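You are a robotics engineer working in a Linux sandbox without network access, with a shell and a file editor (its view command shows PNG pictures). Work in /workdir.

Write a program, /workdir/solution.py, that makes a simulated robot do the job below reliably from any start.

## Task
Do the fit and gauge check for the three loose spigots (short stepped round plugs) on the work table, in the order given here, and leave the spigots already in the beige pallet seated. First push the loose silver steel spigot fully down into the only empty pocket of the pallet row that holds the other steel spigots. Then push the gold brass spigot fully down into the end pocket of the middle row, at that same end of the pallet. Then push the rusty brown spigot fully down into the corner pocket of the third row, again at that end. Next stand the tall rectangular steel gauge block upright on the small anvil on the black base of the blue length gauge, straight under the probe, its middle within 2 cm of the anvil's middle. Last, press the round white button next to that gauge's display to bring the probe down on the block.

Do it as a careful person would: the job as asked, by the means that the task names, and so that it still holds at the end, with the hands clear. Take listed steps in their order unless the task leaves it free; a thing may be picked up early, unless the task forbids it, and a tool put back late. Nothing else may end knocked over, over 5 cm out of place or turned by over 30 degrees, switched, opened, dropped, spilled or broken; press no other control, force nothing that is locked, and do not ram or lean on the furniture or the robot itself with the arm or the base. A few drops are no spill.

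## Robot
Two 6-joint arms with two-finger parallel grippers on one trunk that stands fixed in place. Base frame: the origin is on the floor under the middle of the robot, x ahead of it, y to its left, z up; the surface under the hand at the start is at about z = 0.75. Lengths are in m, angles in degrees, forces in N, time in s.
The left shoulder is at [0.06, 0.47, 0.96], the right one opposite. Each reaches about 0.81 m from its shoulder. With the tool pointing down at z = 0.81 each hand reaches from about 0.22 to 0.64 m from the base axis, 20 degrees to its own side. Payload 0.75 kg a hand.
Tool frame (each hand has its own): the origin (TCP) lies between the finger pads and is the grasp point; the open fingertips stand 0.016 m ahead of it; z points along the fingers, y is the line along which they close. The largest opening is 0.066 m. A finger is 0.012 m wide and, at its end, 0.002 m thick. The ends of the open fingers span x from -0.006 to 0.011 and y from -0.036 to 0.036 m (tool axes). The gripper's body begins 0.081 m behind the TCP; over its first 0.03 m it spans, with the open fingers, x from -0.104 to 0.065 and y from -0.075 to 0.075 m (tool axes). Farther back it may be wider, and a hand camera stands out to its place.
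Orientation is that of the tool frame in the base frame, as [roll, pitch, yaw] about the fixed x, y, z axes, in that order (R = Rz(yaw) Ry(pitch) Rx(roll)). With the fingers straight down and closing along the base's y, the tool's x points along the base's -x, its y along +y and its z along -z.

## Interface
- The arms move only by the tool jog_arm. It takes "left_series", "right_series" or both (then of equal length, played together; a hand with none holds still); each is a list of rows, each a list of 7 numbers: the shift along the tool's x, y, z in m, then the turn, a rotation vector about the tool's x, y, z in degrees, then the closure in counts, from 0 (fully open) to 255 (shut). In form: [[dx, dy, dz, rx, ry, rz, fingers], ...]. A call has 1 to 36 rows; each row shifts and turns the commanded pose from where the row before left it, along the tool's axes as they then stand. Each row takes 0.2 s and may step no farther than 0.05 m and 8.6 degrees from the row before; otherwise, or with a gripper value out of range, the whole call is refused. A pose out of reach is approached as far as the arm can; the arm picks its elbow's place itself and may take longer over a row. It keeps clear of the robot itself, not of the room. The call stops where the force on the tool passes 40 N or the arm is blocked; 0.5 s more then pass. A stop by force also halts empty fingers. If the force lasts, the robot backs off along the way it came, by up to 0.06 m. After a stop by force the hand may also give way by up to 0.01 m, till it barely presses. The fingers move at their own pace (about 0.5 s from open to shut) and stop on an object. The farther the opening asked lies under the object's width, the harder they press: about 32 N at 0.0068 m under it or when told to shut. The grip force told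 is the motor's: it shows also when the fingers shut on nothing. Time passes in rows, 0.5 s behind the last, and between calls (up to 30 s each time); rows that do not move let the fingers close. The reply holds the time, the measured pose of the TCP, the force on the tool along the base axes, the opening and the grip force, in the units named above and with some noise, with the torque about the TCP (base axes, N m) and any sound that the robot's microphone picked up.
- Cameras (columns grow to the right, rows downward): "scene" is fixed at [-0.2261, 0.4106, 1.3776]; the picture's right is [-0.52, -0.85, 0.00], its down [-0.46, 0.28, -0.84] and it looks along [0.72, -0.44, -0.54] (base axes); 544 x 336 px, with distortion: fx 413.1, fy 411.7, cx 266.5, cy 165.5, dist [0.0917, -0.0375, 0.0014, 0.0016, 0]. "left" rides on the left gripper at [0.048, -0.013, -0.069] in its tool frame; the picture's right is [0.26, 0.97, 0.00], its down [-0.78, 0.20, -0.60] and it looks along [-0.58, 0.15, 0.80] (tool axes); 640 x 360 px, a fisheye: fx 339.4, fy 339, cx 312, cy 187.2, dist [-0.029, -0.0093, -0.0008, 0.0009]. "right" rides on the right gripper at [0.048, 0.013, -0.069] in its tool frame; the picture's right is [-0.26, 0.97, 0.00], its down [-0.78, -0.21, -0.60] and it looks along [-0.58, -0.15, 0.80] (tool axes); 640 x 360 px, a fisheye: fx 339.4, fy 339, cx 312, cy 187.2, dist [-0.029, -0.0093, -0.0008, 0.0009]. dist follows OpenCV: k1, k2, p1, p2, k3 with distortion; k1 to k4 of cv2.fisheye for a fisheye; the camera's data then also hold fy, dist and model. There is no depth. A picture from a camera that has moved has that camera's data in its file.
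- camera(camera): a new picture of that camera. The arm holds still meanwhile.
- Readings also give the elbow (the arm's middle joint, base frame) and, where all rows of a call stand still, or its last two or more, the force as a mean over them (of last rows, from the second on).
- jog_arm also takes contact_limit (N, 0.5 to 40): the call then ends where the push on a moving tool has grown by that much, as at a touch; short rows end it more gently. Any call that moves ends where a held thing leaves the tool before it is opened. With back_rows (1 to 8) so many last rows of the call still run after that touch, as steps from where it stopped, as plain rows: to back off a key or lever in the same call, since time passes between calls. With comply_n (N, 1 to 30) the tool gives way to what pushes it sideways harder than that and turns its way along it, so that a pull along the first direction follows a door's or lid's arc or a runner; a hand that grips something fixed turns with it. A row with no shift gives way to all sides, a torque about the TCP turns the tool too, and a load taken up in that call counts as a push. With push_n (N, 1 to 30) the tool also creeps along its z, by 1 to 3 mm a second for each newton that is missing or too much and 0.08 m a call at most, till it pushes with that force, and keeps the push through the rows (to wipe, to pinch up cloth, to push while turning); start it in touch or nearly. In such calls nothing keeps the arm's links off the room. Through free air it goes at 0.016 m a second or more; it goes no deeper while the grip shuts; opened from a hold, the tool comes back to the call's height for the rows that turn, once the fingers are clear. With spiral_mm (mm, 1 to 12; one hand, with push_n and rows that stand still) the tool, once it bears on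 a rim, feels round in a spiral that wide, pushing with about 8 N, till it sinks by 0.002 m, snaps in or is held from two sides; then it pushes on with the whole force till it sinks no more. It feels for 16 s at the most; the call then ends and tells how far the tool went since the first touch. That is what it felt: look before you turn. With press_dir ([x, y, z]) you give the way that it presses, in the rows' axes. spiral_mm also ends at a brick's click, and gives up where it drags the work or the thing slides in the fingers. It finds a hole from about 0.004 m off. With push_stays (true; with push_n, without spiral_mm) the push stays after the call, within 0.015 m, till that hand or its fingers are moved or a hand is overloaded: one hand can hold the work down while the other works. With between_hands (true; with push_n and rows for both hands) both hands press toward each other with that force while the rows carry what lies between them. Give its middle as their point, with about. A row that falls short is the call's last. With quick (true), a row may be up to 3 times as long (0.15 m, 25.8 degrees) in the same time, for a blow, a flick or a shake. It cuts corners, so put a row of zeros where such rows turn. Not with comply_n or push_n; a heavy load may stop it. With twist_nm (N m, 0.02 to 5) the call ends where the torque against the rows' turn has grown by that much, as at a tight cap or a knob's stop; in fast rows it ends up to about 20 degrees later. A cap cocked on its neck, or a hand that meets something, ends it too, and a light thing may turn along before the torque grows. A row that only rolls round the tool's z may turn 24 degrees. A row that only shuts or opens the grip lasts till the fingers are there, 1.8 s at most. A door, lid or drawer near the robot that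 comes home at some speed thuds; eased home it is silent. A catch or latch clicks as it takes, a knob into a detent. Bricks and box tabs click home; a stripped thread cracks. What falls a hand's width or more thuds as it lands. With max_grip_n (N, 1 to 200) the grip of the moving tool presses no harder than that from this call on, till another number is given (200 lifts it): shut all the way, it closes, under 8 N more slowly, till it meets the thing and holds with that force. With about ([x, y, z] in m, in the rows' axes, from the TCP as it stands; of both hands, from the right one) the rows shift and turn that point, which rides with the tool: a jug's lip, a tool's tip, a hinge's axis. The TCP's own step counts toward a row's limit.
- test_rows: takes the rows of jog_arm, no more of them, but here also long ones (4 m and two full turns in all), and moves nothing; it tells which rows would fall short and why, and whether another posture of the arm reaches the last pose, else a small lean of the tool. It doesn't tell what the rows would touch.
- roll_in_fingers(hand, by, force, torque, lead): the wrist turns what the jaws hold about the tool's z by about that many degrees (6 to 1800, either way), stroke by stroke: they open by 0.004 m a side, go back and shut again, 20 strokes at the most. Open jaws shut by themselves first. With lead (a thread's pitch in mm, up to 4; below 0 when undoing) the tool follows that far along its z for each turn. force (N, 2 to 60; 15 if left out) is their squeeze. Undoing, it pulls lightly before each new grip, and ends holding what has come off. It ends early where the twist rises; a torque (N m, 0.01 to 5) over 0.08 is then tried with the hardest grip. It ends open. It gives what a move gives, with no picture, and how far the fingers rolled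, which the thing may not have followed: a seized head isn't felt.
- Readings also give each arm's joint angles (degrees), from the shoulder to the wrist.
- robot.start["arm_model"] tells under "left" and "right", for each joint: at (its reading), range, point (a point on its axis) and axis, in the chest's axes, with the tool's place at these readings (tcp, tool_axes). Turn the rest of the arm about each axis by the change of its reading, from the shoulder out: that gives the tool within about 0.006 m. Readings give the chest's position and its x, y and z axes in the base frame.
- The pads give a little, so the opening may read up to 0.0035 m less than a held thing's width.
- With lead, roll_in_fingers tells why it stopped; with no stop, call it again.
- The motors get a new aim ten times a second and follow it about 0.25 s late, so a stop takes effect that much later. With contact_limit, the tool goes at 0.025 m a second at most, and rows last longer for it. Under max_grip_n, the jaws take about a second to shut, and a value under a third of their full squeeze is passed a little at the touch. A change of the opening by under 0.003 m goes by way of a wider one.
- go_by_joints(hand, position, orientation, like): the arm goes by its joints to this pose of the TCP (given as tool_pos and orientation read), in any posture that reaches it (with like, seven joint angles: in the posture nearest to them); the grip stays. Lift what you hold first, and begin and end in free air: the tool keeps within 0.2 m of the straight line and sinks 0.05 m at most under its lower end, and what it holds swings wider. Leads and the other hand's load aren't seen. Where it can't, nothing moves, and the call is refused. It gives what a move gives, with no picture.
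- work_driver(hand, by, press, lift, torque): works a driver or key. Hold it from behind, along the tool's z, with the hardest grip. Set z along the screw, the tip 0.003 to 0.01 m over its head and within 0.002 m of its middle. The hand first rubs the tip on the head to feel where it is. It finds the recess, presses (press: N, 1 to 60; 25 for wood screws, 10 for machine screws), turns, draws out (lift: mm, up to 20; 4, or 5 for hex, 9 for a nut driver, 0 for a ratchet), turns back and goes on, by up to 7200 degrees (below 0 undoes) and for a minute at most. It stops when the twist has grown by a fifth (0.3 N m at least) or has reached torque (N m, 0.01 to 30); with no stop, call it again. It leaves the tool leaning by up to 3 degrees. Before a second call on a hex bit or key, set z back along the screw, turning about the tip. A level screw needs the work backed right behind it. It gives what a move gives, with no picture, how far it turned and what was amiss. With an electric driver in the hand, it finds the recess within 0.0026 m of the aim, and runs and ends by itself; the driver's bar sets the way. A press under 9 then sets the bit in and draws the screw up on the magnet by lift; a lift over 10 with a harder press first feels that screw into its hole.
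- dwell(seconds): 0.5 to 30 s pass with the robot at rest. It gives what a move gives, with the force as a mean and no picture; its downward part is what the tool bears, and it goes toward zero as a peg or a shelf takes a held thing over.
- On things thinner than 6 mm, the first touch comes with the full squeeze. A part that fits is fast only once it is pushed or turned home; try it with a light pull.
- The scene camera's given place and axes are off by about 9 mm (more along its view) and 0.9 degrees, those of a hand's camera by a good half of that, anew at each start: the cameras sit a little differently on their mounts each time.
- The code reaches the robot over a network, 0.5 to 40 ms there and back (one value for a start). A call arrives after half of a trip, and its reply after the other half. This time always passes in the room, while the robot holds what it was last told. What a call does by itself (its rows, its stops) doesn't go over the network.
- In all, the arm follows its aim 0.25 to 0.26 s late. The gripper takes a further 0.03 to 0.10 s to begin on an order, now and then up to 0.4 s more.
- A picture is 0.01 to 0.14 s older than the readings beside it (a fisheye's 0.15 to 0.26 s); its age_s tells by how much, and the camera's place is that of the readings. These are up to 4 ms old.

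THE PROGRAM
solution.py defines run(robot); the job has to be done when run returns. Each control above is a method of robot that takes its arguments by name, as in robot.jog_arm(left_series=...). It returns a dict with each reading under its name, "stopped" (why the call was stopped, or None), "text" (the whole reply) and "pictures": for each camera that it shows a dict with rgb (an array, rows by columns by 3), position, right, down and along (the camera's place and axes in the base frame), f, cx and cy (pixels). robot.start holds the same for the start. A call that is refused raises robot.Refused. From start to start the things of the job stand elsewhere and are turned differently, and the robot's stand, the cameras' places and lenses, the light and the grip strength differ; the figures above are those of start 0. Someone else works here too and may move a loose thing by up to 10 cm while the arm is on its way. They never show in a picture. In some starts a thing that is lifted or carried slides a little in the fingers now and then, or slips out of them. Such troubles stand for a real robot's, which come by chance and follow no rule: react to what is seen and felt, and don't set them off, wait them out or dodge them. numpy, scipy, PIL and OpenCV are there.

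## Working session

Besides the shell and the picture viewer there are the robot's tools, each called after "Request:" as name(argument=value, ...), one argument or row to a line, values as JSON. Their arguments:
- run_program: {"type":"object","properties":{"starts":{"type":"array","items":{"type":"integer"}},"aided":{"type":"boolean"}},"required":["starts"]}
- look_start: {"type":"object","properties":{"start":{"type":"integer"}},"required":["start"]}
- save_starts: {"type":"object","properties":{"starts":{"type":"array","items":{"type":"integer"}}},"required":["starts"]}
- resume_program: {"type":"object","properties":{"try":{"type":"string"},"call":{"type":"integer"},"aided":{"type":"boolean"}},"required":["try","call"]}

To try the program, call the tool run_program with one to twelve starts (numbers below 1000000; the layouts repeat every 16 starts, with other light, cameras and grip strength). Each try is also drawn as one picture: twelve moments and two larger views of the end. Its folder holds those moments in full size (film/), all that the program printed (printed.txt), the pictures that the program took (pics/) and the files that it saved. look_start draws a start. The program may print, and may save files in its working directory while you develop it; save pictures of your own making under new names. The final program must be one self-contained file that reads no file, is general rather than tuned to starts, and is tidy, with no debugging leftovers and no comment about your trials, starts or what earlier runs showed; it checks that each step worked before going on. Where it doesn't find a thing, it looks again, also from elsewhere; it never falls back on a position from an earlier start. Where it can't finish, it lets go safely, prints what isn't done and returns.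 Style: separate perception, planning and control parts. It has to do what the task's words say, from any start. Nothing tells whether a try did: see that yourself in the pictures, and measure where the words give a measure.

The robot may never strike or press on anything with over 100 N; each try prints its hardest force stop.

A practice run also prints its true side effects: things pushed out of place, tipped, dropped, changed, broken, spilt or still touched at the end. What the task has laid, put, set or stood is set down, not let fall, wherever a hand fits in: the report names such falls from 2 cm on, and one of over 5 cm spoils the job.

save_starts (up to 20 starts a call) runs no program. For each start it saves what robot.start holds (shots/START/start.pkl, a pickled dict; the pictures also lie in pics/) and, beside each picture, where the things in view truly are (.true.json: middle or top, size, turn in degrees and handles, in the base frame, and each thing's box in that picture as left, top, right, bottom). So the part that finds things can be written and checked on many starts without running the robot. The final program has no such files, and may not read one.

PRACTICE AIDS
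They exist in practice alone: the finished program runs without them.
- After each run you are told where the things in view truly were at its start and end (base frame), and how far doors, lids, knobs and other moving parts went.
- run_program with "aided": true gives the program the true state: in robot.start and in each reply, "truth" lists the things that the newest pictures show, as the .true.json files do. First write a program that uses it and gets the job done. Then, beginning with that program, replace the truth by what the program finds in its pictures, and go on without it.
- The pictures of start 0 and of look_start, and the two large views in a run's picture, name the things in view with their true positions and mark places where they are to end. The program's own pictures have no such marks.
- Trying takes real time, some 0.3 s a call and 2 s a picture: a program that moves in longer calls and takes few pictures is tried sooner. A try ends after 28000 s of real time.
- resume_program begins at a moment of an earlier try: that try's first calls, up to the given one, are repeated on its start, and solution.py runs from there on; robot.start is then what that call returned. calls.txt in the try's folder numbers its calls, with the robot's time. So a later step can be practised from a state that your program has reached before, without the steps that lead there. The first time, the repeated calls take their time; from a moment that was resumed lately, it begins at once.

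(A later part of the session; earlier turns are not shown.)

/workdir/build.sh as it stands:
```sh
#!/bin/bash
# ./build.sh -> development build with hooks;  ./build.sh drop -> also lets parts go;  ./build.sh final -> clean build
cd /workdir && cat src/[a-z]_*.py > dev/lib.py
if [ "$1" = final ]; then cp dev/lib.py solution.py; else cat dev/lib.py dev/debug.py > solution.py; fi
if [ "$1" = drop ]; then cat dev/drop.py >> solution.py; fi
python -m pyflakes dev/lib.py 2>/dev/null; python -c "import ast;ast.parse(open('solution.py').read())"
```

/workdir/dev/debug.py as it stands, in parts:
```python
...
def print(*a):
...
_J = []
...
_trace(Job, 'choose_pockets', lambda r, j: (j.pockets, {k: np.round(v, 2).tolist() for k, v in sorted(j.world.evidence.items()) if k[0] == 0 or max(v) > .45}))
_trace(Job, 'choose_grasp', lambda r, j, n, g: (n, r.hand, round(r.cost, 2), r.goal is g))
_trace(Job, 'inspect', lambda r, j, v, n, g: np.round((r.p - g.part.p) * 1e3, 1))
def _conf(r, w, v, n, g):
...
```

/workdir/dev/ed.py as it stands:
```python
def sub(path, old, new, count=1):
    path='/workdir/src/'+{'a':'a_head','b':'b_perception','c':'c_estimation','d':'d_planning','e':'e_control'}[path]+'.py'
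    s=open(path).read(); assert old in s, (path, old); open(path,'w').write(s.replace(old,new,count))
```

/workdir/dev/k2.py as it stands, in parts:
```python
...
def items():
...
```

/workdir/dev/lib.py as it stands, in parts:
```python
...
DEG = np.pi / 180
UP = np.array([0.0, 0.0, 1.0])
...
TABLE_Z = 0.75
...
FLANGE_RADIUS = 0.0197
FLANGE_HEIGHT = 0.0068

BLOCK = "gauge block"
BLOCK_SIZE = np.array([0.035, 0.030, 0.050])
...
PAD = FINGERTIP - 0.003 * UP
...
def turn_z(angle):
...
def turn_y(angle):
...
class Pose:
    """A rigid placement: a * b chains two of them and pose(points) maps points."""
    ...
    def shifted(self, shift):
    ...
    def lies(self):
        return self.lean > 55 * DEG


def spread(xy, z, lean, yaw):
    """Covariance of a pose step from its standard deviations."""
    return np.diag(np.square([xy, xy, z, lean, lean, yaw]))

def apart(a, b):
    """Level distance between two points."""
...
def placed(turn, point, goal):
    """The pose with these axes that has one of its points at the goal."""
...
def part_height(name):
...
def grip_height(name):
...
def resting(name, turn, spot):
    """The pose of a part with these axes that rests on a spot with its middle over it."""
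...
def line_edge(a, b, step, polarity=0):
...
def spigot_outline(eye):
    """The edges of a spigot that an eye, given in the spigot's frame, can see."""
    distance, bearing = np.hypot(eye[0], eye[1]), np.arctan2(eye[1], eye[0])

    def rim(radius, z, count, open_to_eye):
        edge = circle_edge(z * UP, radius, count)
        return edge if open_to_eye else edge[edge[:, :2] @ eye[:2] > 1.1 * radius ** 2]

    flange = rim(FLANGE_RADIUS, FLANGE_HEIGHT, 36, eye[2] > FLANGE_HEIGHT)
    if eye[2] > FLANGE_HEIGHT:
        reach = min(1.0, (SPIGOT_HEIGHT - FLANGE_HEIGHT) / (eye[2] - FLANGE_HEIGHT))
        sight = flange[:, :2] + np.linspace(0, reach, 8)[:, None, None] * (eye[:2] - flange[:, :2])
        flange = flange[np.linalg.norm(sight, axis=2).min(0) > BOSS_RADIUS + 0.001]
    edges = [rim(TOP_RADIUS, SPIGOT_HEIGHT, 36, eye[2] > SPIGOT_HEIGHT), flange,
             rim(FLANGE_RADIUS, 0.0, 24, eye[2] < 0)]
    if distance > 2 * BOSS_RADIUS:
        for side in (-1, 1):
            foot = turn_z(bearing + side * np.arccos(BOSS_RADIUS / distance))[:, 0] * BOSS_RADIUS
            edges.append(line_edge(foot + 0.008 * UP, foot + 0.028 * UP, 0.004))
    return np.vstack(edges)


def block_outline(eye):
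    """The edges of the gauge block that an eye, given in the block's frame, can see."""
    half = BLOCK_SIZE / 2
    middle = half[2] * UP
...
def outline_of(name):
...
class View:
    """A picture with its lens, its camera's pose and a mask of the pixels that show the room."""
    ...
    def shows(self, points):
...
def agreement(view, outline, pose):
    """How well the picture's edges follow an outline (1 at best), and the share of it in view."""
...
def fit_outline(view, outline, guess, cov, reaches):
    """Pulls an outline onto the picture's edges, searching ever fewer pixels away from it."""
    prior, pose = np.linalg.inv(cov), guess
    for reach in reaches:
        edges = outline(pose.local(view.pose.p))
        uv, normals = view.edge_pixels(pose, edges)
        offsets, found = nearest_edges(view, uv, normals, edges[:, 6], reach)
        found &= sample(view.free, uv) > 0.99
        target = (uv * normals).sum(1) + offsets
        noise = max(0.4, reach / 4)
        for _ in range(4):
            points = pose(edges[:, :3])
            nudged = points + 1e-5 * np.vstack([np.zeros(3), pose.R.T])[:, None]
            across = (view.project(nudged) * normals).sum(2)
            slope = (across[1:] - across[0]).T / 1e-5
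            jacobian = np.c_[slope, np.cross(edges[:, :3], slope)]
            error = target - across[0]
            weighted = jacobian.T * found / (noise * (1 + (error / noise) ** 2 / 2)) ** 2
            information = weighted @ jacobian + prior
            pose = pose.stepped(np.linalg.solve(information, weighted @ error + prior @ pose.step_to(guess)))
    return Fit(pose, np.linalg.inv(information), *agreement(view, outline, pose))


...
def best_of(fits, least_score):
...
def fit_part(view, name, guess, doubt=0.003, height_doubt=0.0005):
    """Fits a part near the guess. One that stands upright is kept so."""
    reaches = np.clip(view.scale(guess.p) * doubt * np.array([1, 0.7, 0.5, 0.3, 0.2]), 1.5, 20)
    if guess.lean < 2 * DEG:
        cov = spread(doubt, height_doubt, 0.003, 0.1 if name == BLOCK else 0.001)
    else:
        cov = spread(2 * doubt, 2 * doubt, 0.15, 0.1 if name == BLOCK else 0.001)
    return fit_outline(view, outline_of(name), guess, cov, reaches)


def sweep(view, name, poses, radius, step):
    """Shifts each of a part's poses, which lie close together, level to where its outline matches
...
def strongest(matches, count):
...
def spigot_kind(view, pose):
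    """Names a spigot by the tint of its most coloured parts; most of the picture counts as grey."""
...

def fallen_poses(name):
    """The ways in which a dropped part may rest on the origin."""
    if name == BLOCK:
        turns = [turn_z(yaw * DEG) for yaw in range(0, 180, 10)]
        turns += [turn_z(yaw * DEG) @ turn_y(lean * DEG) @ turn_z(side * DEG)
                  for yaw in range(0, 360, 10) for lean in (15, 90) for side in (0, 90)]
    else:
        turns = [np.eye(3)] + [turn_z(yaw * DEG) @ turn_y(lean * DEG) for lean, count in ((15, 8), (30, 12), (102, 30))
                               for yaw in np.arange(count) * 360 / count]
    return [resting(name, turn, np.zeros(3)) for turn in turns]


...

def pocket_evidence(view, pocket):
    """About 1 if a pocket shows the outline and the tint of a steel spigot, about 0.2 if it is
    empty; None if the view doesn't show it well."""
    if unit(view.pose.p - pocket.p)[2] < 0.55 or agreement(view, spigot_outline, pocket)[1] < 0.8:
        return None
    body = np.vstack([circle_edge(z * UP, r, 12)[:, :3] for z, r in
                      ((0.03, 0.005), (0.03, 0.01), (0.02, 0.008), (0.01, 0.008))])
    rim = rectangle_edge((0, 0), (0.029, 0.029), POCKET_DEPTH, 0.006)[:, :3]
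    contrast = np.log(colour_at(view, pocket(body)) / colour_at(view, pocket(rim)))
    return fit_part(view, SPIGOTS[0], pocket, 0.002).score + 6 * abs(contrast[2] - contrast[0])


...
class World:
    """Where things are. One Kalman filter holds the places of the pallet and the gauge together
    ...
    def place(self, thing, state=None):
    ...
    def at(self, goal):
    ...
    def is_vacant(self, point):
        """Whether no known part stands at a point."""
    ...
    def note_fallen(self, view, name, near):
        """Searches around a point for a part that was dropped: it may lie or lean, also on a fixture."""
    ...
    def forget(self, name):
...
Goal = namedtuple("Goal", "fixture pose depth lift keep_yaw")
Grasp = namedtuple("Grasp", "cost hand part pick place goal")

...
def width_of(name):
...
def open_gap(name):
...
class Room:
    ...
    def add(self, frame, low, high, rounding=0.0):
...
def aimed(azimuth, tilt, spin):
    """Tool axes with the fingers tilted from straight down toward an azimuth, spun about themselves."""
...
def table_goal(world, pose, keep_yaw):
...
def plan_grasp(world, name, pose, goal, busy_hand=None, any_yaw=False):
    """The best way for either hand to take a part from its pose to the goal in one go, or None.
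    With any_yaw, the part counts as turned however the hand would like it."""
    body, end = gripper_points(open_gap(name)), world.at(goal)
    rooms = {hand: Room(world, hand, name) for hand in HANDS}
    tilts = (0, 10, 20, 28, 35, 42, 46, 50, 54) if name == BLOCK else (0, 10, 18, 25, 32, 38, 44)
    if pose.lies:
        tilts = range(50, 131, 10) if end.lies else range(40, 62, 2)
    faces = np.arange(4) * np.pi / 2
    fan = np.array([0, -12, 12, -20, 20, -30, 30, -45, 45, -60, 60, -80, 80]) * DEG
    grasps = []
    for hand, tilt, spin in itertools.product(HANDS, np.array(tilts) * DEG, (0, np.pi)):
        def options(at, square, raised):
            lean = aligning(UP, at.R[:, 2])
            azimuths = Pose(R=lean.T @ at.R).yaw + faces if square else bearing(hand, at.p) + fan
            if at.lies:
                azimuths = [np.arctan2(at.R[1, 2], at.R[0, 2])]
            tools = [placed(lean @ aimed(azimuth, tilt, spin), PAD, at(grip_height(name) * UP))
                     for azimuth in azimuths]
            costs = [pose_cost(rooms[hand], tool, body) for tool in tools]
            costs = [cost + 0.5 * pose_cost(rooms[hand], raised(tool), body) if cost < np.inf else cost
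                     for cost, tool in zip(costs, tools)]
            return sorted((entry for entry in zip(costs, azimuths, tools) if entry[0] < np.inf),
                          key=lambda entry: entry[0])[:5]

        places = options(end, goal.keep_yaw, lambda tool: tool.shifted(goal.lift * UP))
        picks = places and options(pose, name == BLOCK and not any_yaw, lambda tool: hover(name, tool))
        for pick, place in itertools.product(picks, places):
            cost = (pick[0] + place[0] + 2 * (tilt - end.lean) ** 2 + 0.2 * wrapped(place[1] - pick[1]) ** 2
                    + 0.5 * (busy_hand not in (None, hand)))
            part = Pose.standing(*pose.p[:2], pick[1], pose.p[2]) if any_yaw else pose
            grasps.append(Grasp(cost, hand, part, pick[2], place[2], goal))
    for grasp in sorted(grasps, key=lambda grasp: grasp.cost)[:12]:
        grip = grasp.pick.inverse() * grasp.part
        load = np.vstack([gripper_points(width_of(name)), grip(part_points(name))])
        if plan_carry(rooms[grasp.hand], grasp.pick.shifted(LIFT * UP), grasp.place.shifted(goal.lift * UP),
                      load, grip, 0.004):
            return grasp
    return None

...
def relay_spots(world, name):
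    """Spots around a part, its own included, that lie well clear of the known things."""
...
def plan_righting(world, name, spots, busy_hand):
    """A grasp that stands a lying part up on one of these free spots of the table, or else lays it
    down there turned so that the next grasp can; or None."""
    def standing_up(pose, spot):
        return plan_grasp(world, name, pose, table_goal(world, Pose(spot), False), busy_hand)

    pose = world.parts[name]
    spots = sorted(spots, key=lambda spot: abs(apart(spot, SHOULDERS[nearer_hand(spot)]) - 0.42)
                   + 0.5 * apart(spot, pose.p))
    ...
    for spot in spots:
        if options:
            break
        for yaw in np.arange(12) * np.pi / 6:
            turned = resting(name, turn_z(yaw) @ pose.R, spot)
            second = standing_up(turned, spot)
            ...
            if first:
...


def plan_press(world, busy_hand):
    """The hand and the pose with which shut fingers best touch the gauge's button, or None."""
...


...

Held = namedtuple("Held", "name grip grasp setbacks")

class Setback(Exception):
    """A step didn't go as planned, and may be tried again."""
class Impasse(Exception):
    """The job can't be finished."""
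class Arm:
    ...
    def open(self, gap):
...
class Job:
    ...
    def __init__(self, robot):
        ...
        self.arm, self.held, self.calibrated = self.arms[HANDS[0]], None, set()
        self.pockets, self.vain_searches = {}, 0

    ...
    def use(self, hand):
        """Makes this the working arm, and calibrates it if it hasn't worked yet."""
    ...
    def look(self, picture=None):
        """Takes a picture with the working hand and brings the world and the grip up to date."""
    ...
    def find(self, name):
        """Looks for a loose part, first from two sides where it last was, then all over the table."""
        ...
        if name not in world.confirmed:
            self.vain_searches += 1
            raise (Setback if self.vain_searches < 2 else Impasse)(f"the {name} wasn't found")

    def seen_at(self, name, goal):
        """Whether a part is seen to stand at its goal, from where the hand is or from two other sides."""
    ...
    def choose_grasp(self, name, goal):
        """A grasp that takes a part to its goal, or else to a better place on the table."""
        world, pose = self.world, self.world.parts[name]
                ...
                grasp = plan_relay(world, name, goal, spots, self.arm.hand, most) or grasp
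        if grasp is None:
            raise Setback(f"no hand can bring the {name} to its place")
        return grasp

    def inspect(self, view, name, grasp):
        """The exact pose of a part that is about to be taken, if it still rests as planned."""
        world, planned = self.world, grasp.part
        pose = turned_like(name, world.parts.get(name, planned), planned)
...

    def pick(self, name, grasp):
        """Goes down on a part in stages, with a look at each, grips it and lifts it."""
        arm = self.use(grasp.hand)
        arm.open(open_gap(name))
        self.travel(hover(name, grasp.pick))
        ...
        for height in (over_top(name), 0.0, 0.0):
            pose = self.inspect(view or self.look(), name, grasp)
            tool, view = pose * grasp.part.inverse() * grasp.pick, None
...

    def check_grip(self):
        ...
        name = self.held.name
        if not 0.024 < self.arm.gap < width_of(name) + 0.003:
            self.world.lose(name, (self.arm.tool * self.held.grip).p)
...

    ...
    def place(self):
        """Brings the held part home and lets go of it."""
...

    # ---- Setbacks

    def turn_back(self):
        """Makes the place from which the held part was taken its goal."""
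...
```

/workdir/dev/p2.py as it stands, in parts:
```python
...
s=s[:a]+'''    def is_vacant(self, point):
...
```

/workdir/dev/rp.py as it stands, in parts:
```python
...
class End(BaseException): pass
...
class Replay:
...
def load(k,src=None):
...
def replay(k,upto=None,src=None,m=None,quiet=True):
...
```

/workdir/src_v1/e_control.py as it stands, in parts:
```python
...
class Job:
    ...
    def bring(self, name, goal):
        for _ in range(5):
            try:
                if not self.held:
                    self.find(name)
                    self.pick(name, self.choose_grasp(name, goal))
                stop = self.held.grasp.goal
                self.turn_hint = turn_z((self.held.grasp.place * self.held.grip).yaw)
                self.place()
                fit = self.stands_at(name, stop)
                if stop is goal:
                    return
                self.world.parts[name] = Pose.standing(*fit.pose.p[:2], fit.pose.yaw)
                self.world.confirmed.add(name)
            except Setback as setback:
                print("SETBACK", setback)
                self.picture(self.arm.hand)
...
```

View /workdir/v/m.png

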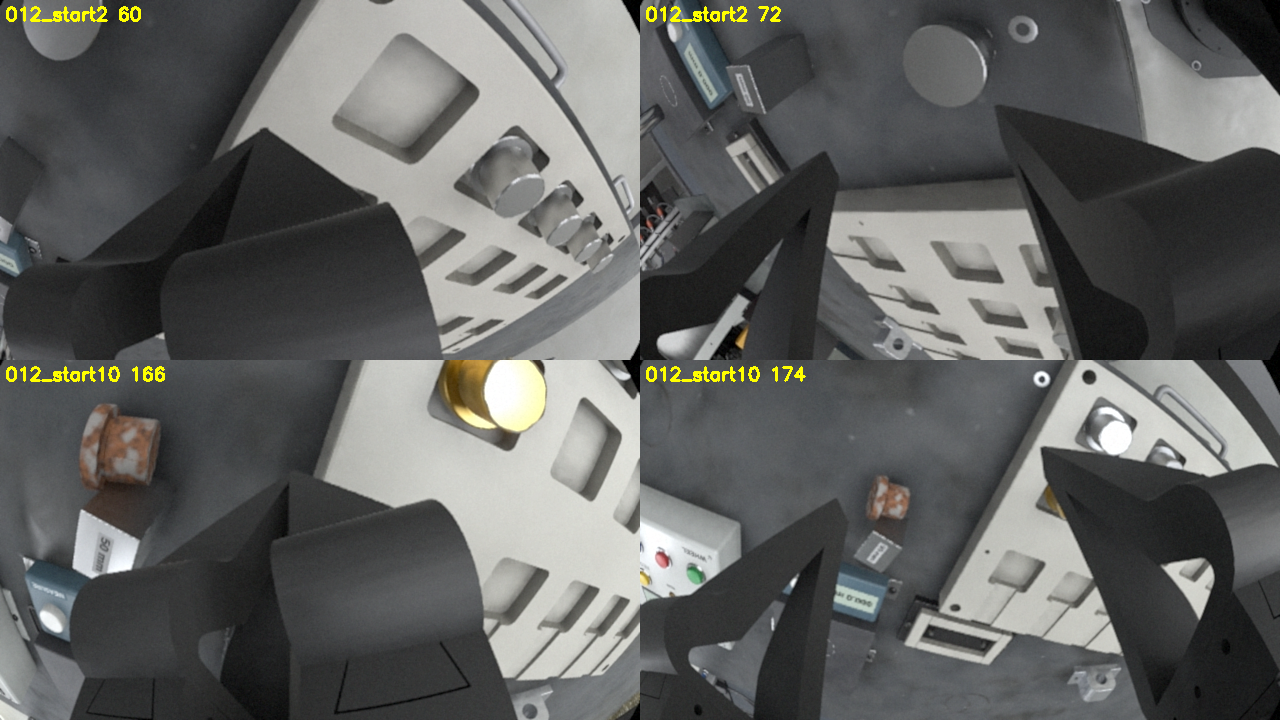

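```bash
cd /workdir/dev && cat > p5.py <<'E'
from ed import sub
def between(f,a,b,new):
    p='/workdir/src/'+{'a':'a_head','b':'b_perception','c':'c_estimation','d':'d_planning','e':'e_control'}[f]+'.py'; s=open(p).read()
    i=s.index(a); j=s.index(b,i); open(p,'w').write(s[:i]+new+s[j:])
sub('a','''FLANGE_HEIGHT = 0.0068
''','''FLANGE_HEIGHT = 0.0068
LYING_LEAN = 102 * DEG
''')
sub('a','''        return self.lean > 55 * DEG
''','''        return self.lean > 55 * DEG

    @property
    def upside_down(self):
        return self.lean > 150 * DEG
''')
sub('b','''            edges.append(line_edge(foot + 0.008 * UP, foot + 0.028 * UP, 0.004))
    return np.vstack(edges)
''','''            edges.append(line_edge(foot + 0.008 * UP, foot + 0.028 * UP, 0.004))
    edges = np.vstack(edges)
    if eye[2] < 0:
        sight = edges[:, :2] + (eye[:2] - edges[:, :2]) * edges[:, 2:3] / (edges[:, 2:3] - eye[2])
        edges = edges[np.linalg.norm(sight, axis=1) > FLANGE_RADIUS - 1e-6]
    return edges
''')
between('b','def fallen_poses(name):','def pocket_evidence(','''def fallen_poses(name, on_table):
    """The ways in which a dropped part may rest on the origin: on the flat table, or on a fixture."""
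    if name == BLOCK:
        turns = [turn_z(yaw * DEG) for yaw in range(0, 180, 10)]
        turns += [turn_z(yaw * DEG) @ turn_y(lean * DEG) @ turn_z(side * DEG) for yaw in range(0, 360, 10)
                  for lean in ((90,) if on_table else (15, 90)) for side in (0, 90)]
    else:
        leans = [(0, 1), (LYING_LEAN, 30)] + ([(np.pi, 1)] if on_table else [(15 * DEG, 8), (30 * DEG, 12)])
        turns = [turn_z(2 * np.pi * k / count) @ turn_y(lean) for lean, count in leans for k in range(count)]
    return [resting(name, turn, np.zeros(3)) for turn in turns]


def locate_fallen(view, name, spots, is_vacant):
    """The best fit of a part that rests in any way within 2 cm of one of these spots, or None."""
    poses, matches, fits = {flat: fallen_poses(name, flat) for flat in (False, True)}, [], []
    for spot in spots:
        if view.shows(spot).all():
            found = sweep(view, name, [pose.shifted(spot) for pose in poses[spot[2] <= TABLE_Z]], 0.02, 0.0025)
            matches += sorted((match for match in found if is_vacant(match[1].p)), key=lambda match: -match[0])[:6]
    for guess in strongest(matches, 40):
        fit = fit_part(view, name, fit_part(view, name, guess, 0.003, 0.006).pose, 0.002, 0.003)
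        if (fit.seen > 0.7 and abs(fit.pose.lean - guess.lean) < 12 * DEG and abs(fit.pose.p[2] - guess.p[2]) < 0.012
                and (name == BLOCK or spigot_kind(view, fit.pose) == name)):
            fits.append(fit)
    return best_of(fits, 0.5)


''')
sub('b','''    """Fits a part near the guess. One that stands upright is kept so."""''','''    """Fits a part near the guess. One that stands on either end is kept so."""''')
sub('b','    if guess.lean < 2 * DEG:','    if np.sin(guess.lean) < 0.03:')
sub('d','''    if pose.lies:
        tilts = range(50, 131, 10) if end.lies else range(40, 62, 2)
''','''    if pose.lies:
        tilts = range(50, 161, 10) if end.lies else range(40, 62, 2)
    held_at = (FLANGE_HEIGHT / 2 if pose.upside_down else grip_height(name)) * UP
''')
sub('d','''            if at.lies:
                azimuths = [np.arctan2(at.R[1, 2], at.R[0, 2])]
            tools = [placed(lean @ aimed(azimuth, tilt, spin), PAD, at(grip_height(name) * UP))
                     for azimuth in azimuths]
''','''            if at.upside_down:
                lean, azimuths = at.R, np.arange(18) * np.pi / 9
            elif at.lies:
                azimuths = [np.arctan2(at.R[1, 2], at.R[0, 2])]
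            tools = [placed(lean @ aimed(azimuth, tilt, spin), PAD, at(held_at)) for azimuth in azimuths]
''')
sub('d','''            turned = resting(name, turn_z(yaw) @ pose.R, spot)''','''            turned = resting(name, turn_z(yaw) @ (turn_y(LYING_LEAN) if pose.upside_down else pose.R), spot)''')
sub('d','''    """A grasp that stands a lying part up on one of these free spots of the table, or else lays it
    down there turned so that the next grasp can; or None."""''','''    """A grasp that stands a fallen part up on one of these free spots of the table, or else lays it
    down there turned so that the next grasp can; or None."""''')
sub('d','''def plan_press(''','''def plan_clearing(world, name, spots, busy_hand):
    """A grasp that moves a loose part that stands close by another to one of these spots, or None."""
    here = world.parts[name].p
    for other, pose in world.parts.items():
        if other not in (name, *world.home) and apart(pose.p, here) < 0.08:
            for spot in sorted(spots, key=lambda spot: apart(spot, pose.p)):
                grasp = apart(spot, here) > 0.1 and plan_grasp(
                    world, other, pose, table_goal(world, Pose(spot), False), busy_hand)
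                if grasp:
                    return grasp
    return None


def plan_press(''')
sub('d','"cost hand part pick place goal"','"cost name hand part pick place goal"')
sub('d','Grasp(cost, hand, part,','Grasp(cost, name, hand, part,')
sub('e','''Held = namedtuple("Held", "name grip grasp setbacks")''','''Held = namedtuple("Held", "name grip grasp setbacks")''')
sub('e','self.pockets, self.vain_searches = {}, 0','self.pockets, self.dead_ends = {}, 0')
sub('e','''            self.vain_searches += 1
            raise (Setback if self.vain_searches < 2 else Impasse)(f"the {name} wasn't found")
''','''            raise self.dead_end(f"the {name} wasn't found")
''')
sub('e','''        if grasp is None:
            raise Setback(f"no hand can bring the {name} to its place")
''','''            grasp = grasp or plan_clearing(world, name, spots, self.arm.hand)
        if grasp is None:
            world.forget(name)
            raise self.dead_end(f"no hand can bring the {name} to its place")
''')
sub('e','''"""A grasp that takes a part to its goal, or else to a better place on the table."""''','''"""A grasp that takes a part to its goal; else one that puts it, or a part in its way, in a
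        better place on the table."""''')
sub('e','''    def turn_back(self):''','''    def dead_end(self, message):
        """The exception for a search that has failed: it is worth two more tries at most."""
        self.dead_ends += 1
        return Setback(message) if self.dead_ends < 3 else Impasse(message)

    def turn_back(self):''')
sub('e','''    def inspect(self, view, name, grasp):''','''    def inspect(self, view, grasp):''')
sub('e','world, planned = self.world, grasp.part','world, name, planned = self.world, grasp.name, grasp.part')
sub('e','''    def pick(self, name, grasp):''','''    def pick(self, grasp):''')
sub('e','''        arm = self.use(grasp.hand)
        arm.open(open_gap(name))''','''        arm, name = self.use(grasp.hand), grasp.name
        arm.open(open_gap(name))''')
sub('e','self.inspect(view or self.look(), name, grasp)','self.inspect(view or self.look(), grasp)')
sub('e','''        if not 0.024 < self.arm.gap < width_of(name) + 0.003:''','''        if not 0.024 < self.arm.gap < 0.041:''')
between('e','        for _ in range(4):\n            if not self.held:','    # ---- Setbacks','''        for _ in range(5):
            if not self.held:
                self.find(name)
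                self.pick(self.choose_grasp(name, goal))
            grasp = self.held.grasp
            self.place()
            if not self.seen_at(grasp.name, grasp.goal):
                self.world.forget(grasp.name)
                raise Setback(f"the {grasp.name} isn't where it was put")
            if grasp.goal is goal:
                self.world.home.add(name)
                return
        raise Setback(f"the {name} is still not at its place")

''')
p='/workdir/dev/debug.py'; s=open(p).read(); s=s.replace("lambda r, j, v, n, g: np.round((r.p","lambda r, j, v, g: np.round((r.p").replace("(n, r.hand, round(r.cost, 2), r.goal is g)","(r.name, r.hand, round(float(r.cost), 2), r.goal is g)"); open(p,'w').write(s)
E
python p5.py && cd .. && ./build.sh && cd dev && cat > fl.py <<'E'
"""fl.py RUN... : caches the arguments of locate_fallen in these runs, and tries the current one on them"""
from rp import *
import lib as L, os, time
from dv import crop
np.set_printoptions(precision=3,suppress=True,linewidth=200)
ims=[]
for k in sys.argv[1:]:
    f=f'/tmp/{k}.fal'
    if not os.path.exists(f):
        m=load(k); out=[]; n0=m.World.note_fallen
        def n(w,view,name,near):
            out.append(dict(n=m._J[0].robot.n,name=name,near=near,view=dict(view.__dict__,pose=(view.pose.p,view.pose.R)),state=w.state.copy(),filled=set(w.filled),parts={a:(b.p,b.R) for a,b in w.parts.items()},truth=m._J[0].robot.truth))
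            n0(w,view,name,near)
            if len(out)>=4 or 'rusty' in name: raise End()
        m.World.note_fallen=n; replay(k,m=m); pickle.dump(out,open(f,'wb'))
    st=Replay(k).start
    for o in pickle.load(open(f,'rb')):
        v=L.View.__new__(L.View); v.__dict__.update(o['view']); v.pose=L.Pose(*o['view']['pose'])
        w=L.World(st); w.state=o['state']; w.filled=o['filled']; w.parts={a:L.Pose(*b) for a,b in o['parts'].items() if a!=o['name']}; w.found={'pallet','gauge'}
        t=time.time(); w.note_fallen(v,o['name'],o['near']); P=w.parts.get(o['name'])
        T=o['truth']; T=T['things'] if isinstance(T,dict) else T
        tr=min((x for x in T if x['name']==o['name']),key=lambda x:L.apart(x['centre'],(P.p if P else o['near'])),default=None)
        print(k,o['n'],o['name'],P and ('%.2f'%L.agreement(v,L.outline_of(o['name']),P)[0],P(L.part_height(o['name'])/2*L.UP),round(P.lean/L.DEG)),'truth',tr and (tr['centre'],tr['tilt']),'%.0fs'%(time.time()-t))
        if P and (P.lies):
            t=time.time(); sp=L.relay_spots(w,o['name']); g=L.plan_righting(w,o['name'],sp,None); t1=time.time()-t; g=g or L.plan_clearing(w,o['name'],sp,None)
            print('    plan',g and (g.name,g.hand,round(g.cost,1),w.at(g.goal).p,round(w.at(g.goal).lean/L.DEG)),'%.0fs'%t1)
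E
timeout 560 python fl.py 012_start2 012_start10
```

```text
012_start2 64 steel spigot ('0.58', array([ 0.3586, -0.1236,  0.7663]), 180) truth ([0.356, -0.124, 0.765], 180) 2s
    plan ('steel spigot', 'right', np.float64(1.7), array([ 0.4173, -0.2562,  0.7703]), 102) 17s
012_start2 79 steel spigot ('0.61', array([ 0.358 , -0.1244,  0.7662]), 180) truth ([0.356, -0.124, 0.765], 180) 3s
    plan ('steel spigot', 'right', np.float64(1.7), array([ 0.4173, -0.2571,  0.7703]), 102) 21s
012_start2 90 steel spigot ('0.61', array([ 0.3589, -0.1243,  0.7654]), 180) truth ([0.356, -0.124, 0.765], 180) 2s
    plan ('steel spigot', 'right', np.float64(1.7), array([ 0.4173, -0.257 ,  0.7703]), 102) 15s
012_start2 105 steel spigot ('0.59', array([ 0.3424, -0.0291,  0.7906]), 100) truth ([0.356, -0.124, 0.765], 180) 2s
    plan ('steel spigot', 'left', np.float64(9.5), array([ 0.41  , -0.1639,  0.75  ]), 0) 2s
012_start10 117 brass spigot ('0.63', array([ 0.3529, -0.1171,  0.7893]), 0) truth ([0.35, -0.116, 0.783], 0) 3s
012_start10 170 rusty spigot ('0.54', array([ 0.4312, -0.2519,  0.7672]), 99) truth ([0.424, -0.255, 0.768], 103) 3s
    plan ('gauge block', 'right', np.float64(0.5), array([ 0.52  , -0.3267,  0.75  ]), 0) 73s
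```

```bash
cd /workdir && ls && wc -l src/*.py && cat build.sh && cat src/a_head.py
```

```text
build.sh
dev
pics
runs
shots
solution.py
src
src_v1
src_v2
start0
tools_show.py
v
  240 src/a_head.py
  484 src/b_perception.py
  228 src/c_estimation.py
  413 src/d_planning.py
  608 src/e_control.py
 1973 total
#!/bin/bash
# ./build.sh -> development build with hooks;  ./build.sh drop -> also lets parts go;  ./build.sh final -> clean build
cd /workdir && cat src/[a-z]_*.py > dev/lib.py
if [ "$1" = final ]; then cp dev/lib.py solution.py; else cat dev/lib.py dev/debug.py > solution.py; fi
if [ "$1" = drop ]; then cat dev/drop.py >> solution.py; fi
python -m pyflakes dev/lib.py 2>/dev/null; python -c "import ast;ast.parse(open('solution.py').read())"
"""Fit and gauge check: seat three spigots in the pallet, then measure the gauge block.

The file has five parts:
  geometry    poses and the dimensions of the things
  perception  finds outlines of known shapes in camera pictures
  estimation  keeps the places of the things and the arms' calibration up to date
  planning    kinematics, clearances, and the choice of grasps, viewpoints and paths
  control     moves the arms and runs the steps of the job, checking each one
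Lengths are in metres and angles in radians, unless they are multiplied by DEG.
"""
import contextlib
import functools
import itertools
from collections import namedtuple

import cv2
import numpy as np
from scipy.spatial.transform import Rotation

# ======================================================================================
# Geometry
# ======================================================================================

DEG = np.pi / 180
UP = np.array([0.0, 0.0, 1.0])
HANDS = ("left", "right")
TABLE_Z = 0.75

# Every thing's own frame has its origin at its foot. The pallet's and the gauge's x axes
# point from their front to their back; the gauge's origin lies under the anvil.
PALLET_HALF = np.array([0.145, 0.195])
PALLET_TOP = 0.030
POCKET_ROWS = (-0.100, -0.032, 0.062)
POCKET_COLUMNS = (-0.144, -0.072, 0.0, 0.072, 0.144)
POCKET_HALF = 0.023
POCKET_DEPTH = 0.0125
POCKET_FLOOR = PALLET_TOP - POCKET_DEPTH

SPIGOTS = ("steel spigot", "brass spigot", "rusty spigot")
SPIGOT_HEIGHT = 0.030
BOSS_RADIUS = 0.0148
TOP_RADIUS = 0.0144
FLANGE_RADIUS = 0.0197
FLANGE_HEIGHT = 0.0068
LYING_LEAN = 102 * DEG

BLOCK = "gauge block"
BLOCK_SIZE = np.array([0.035, 0.030, 0.050])
LABEL_HALF = (0.0122, 0.004)

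ANVIL_TOP = 0.035
PANEL_TOP = 0.022
DISPLAY_CENTRE = (-0.094, 0.022)
DISPLAY_HALF = (0.0145, 0.0322)
BUTTON = np.array([-0.094, -0.035, 0.031])
BUTTON_RADIUS = 0.011

FINGERTIP = np.array([0.0025, 0.0, 0.016])
PAD = FINGERTIP - 0.003 * UP
FULL_GAP = 0.066

SHOULDERS = {"left": np.array([0.06, 0.47, 0.96]), "right": np.array([0.06, -0.47, 0.96])}
UPPER_ARM = np.array([0.06, 0.0, 0.3])
FOREARM = 0.3
WRIST_TO_TOOL = 0.2


def turn_z(angle):
    c, s = np.cos(angle), np.sin(angle)
    return np.array([[c, -s, 0.0], [s, c, 0.0], [0.0, 0.0, 1.0]])


def turn_y(angle):
    c, s = np.cos(angle), np.sin(angle)
    return np.array([[c, 0.0, s], [0.0, 1.0, 0.0], [-s, 0.0, c]])


def turn_by(vector):
    return cv2.Rodrigues(np.asarray(vector, float))[0]


def turn_vector(matrix):
    return Rotation.from_matrix(matrix).as_rotvec()


def wrapped(angle):
    return (angle + np.pi) % (2 * np.pi) - np.pi


def unit(vectors):
    return vectors / (np.linalg.norm(vectors, axis=-1, keepdims=True) + 1e-12)


class Pose:
    """A rigid placement: a * b chains two of them and pose(points) maps points."""

    def __init__(self, p=(0.0, 0.0, 0.0), R=None):
        self.p = np.array(p, float)
        self.R = np.eye(3) if R is None else R

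    @staticmethod
    def standing(x, y, yaw, z=TABLE_Z):
        return Pose((x, y, z), turn_z(yaw))

    def __mul__(self, other):
        return Pose(self(other.p), self.R @ other.R)

    def __call__(self, points):
        return np.asarray(points, float) @ self.R.T + self.p

    def local(self, points):
        return (np.asarray(points, float) - self.p) @ self.R

    def inverse(self):
        return Pose(-self.p @ self.R, self.R.T)

    def shifted(self, shift):
        return Pose(self.p + shift, self.R)

    def stepped(self, step):
        """The pose after a shift and a turn (six numbers) along its own axes."""
        return Pose(self(step[:3]), self.R @ turn_by(step[3:]))

    def step_to(self, other):
        return np.r_[self.local(other.p), turn_vector(self.R.T @ other.R)]

    @property
    def yaw(self):
        return np.arctan2(self.R[1, 0], self.R[0, 0])

    @property
    def lean(self):
        return np.arccos(np.clip(self.R[2, 2], -1, 1))

    @property
    def lies(self):
        return self.lean > 55 * DEG

    @property
    def upside_down(self):
        return self.lean > 150 * DEG


def spread(xy, z, lean, yaw):
    """Covariance of a pose step from its standard deviations."""
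    return np.diag(np.square([xy, xy, z, lean, lean, yaw]))


def apart(a, b):
    """Level distance between two points."""
    return float(np.hypot(a[0] - b[0], a[1] - b[1]))


def aligning(a, b):
    """The least turn that takes one unit vector onto another."""
    return turn_by(unit(np.cross(a, b)) * np.arccos(np.clip(np.dot(a, b), -1, 1)))


def placed(turn, point, goal):
    """The pose with these axes that has one of its points at the goal."""
    return Pose(goal - turn @ point, turn)


def box_points(low, high, step=0.015):
    axes = [np.linspace(a, b, max(2, round((b - a) / step) + 1)) for a, b in zip(low, high)]
    points = np.array(list(itertools.product(*axes)))
    return points[(np.isclose(points, low) | np.isclose(points, high)).any(1)]


def part_points(name):
    if name == BLOCK:
        return box_points(BLOCK_SIZE * (-0.5, -0.5, 0), BLOCK_SIZE * (0.5, 0.5, 1), 0.01)
    return np.array([turn_z(angle) @ point for angle in np.arange(16) * np.pi / 8
                     for point in ((FLANGE_RADIUS, 0, 0), (TOP_RADIUS, 0, SPIGOT_HEIGHT))])


def part_height(name):
    return BLOCK_SIZE[2] if name == BLOCK else SPIGOT_HEIGHT


def grip_height(name):
    return 0.03 if name == BLOCK else 0.016


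def resting(name, turn, spot):
    """The pose of a part with these axes that rests on a spot with its middle over it."""
    pose = placed(turn, part_height(name) / 2 * UP, spot)
    return pose.shifted((spot[2] - pose(part_points(name))[:, 2].min()) * UP)


def turned_like(name, pose, other):
    """The same placing of a part, turned about its own axis to be most like another."""
    twist = (pose.inverse() * other).yaw
    return pose * Pose(R=turn_z(np.pi * round(twist / np.pi) if name == BLOCK else twist))


def clamped(name, grip):
    """A part's pose in the tool frame once the jaws have centred it and squared it up."""
    k = np.abs(grip.R[1]).argmax()
    side = grip.R[:, k] if name == BLOCK else unit(np.eye(3)[1] - grip.R[1, 2] * grip.R[:, 2])
    turn = aligning(side, np.sign(side[1]) * np.eye(3)[1]) @ grip.R
    return Pose(grip(grip_height(name) * UP) * (1, 0, 1) - grip_height(name) * turn[:, 2], turn)


def forward(hand, joints):
    """The tool's pose at joint angles: waist, shoulder, elbow, forearm roll, wrist pitch and roll."""
    turn = turn_z(joints[0]) @ turn_y(joints[1] + joints[2])
    wrist = elbow_at(hand, joints) + FOREARM * turn[:, 2]
    turn = turn @ turn_z(joints[3]) @ turn_y(joints[4]) @ turn_z(joints[5])
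    return Pose(wrist + WRIST_TO_TOOL * turn[:, 2], turn)


def elbow_at(hand, joints):
    return SHOULDERS[hand] + turn_z(joints[0]) @ turn_y(joints[1]) @ UPPER_ARM


def backward(hand, tool):
    """The joint angles for a tool pose, elbow up and wrist bent down; stretched out if too far."""
    wrist = tool(-WRIST_TO_TOOL * UP) - SHOULDERS[hand]
    upper, crank = np.linalg.norm(UPPER_ARM), np.arctan2(UPPER_ARM[0], UPPER_ARM[2])
    bend = np.arccos(np.clip((wrist @ wrist - upper ** 2 - FOREARM ** 2) / (2 * upper * FOREARM), -1, 1))
    waist = np.arctan2(wrist[1], wrist[0])
    rise = (np.arctan2(np.hypot(wrist[0], wrist[1]), wrist[2])
            - np.arctan2(FOREARM * np.sin(bend), upper + FOREARM * np.cos(bend)))
    m = (turn_z(waist) @ turn_y(rise + bend)).T @ tool.R
    return np.array([waist, rise - crank, bend + crank, np.arctan2(m[1, 2], m[0, 2]),
                     np.arccos(np.clip(m[2, 2], -1, 1)), np.arctan2(m[2, 1], -m[2, 0])])


def point_slopes(hand, joints, point):
    """How a point of the tool moves with each joint: three rows, six columns."""
    here = forward(hand, joints)(point)
    return np.array([forward(hand, joints + d)(point) - here for d in 1e-6 * np.eye(6)]).T / 1e-6


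def tool_reading(reply, hand):
    turn = Rotation.from_euler("xyz", reply[hand + "_orientation"], degrees=True)
    return Pose(reply[hand + "_tool_pos"], turn.as_matrix())
```

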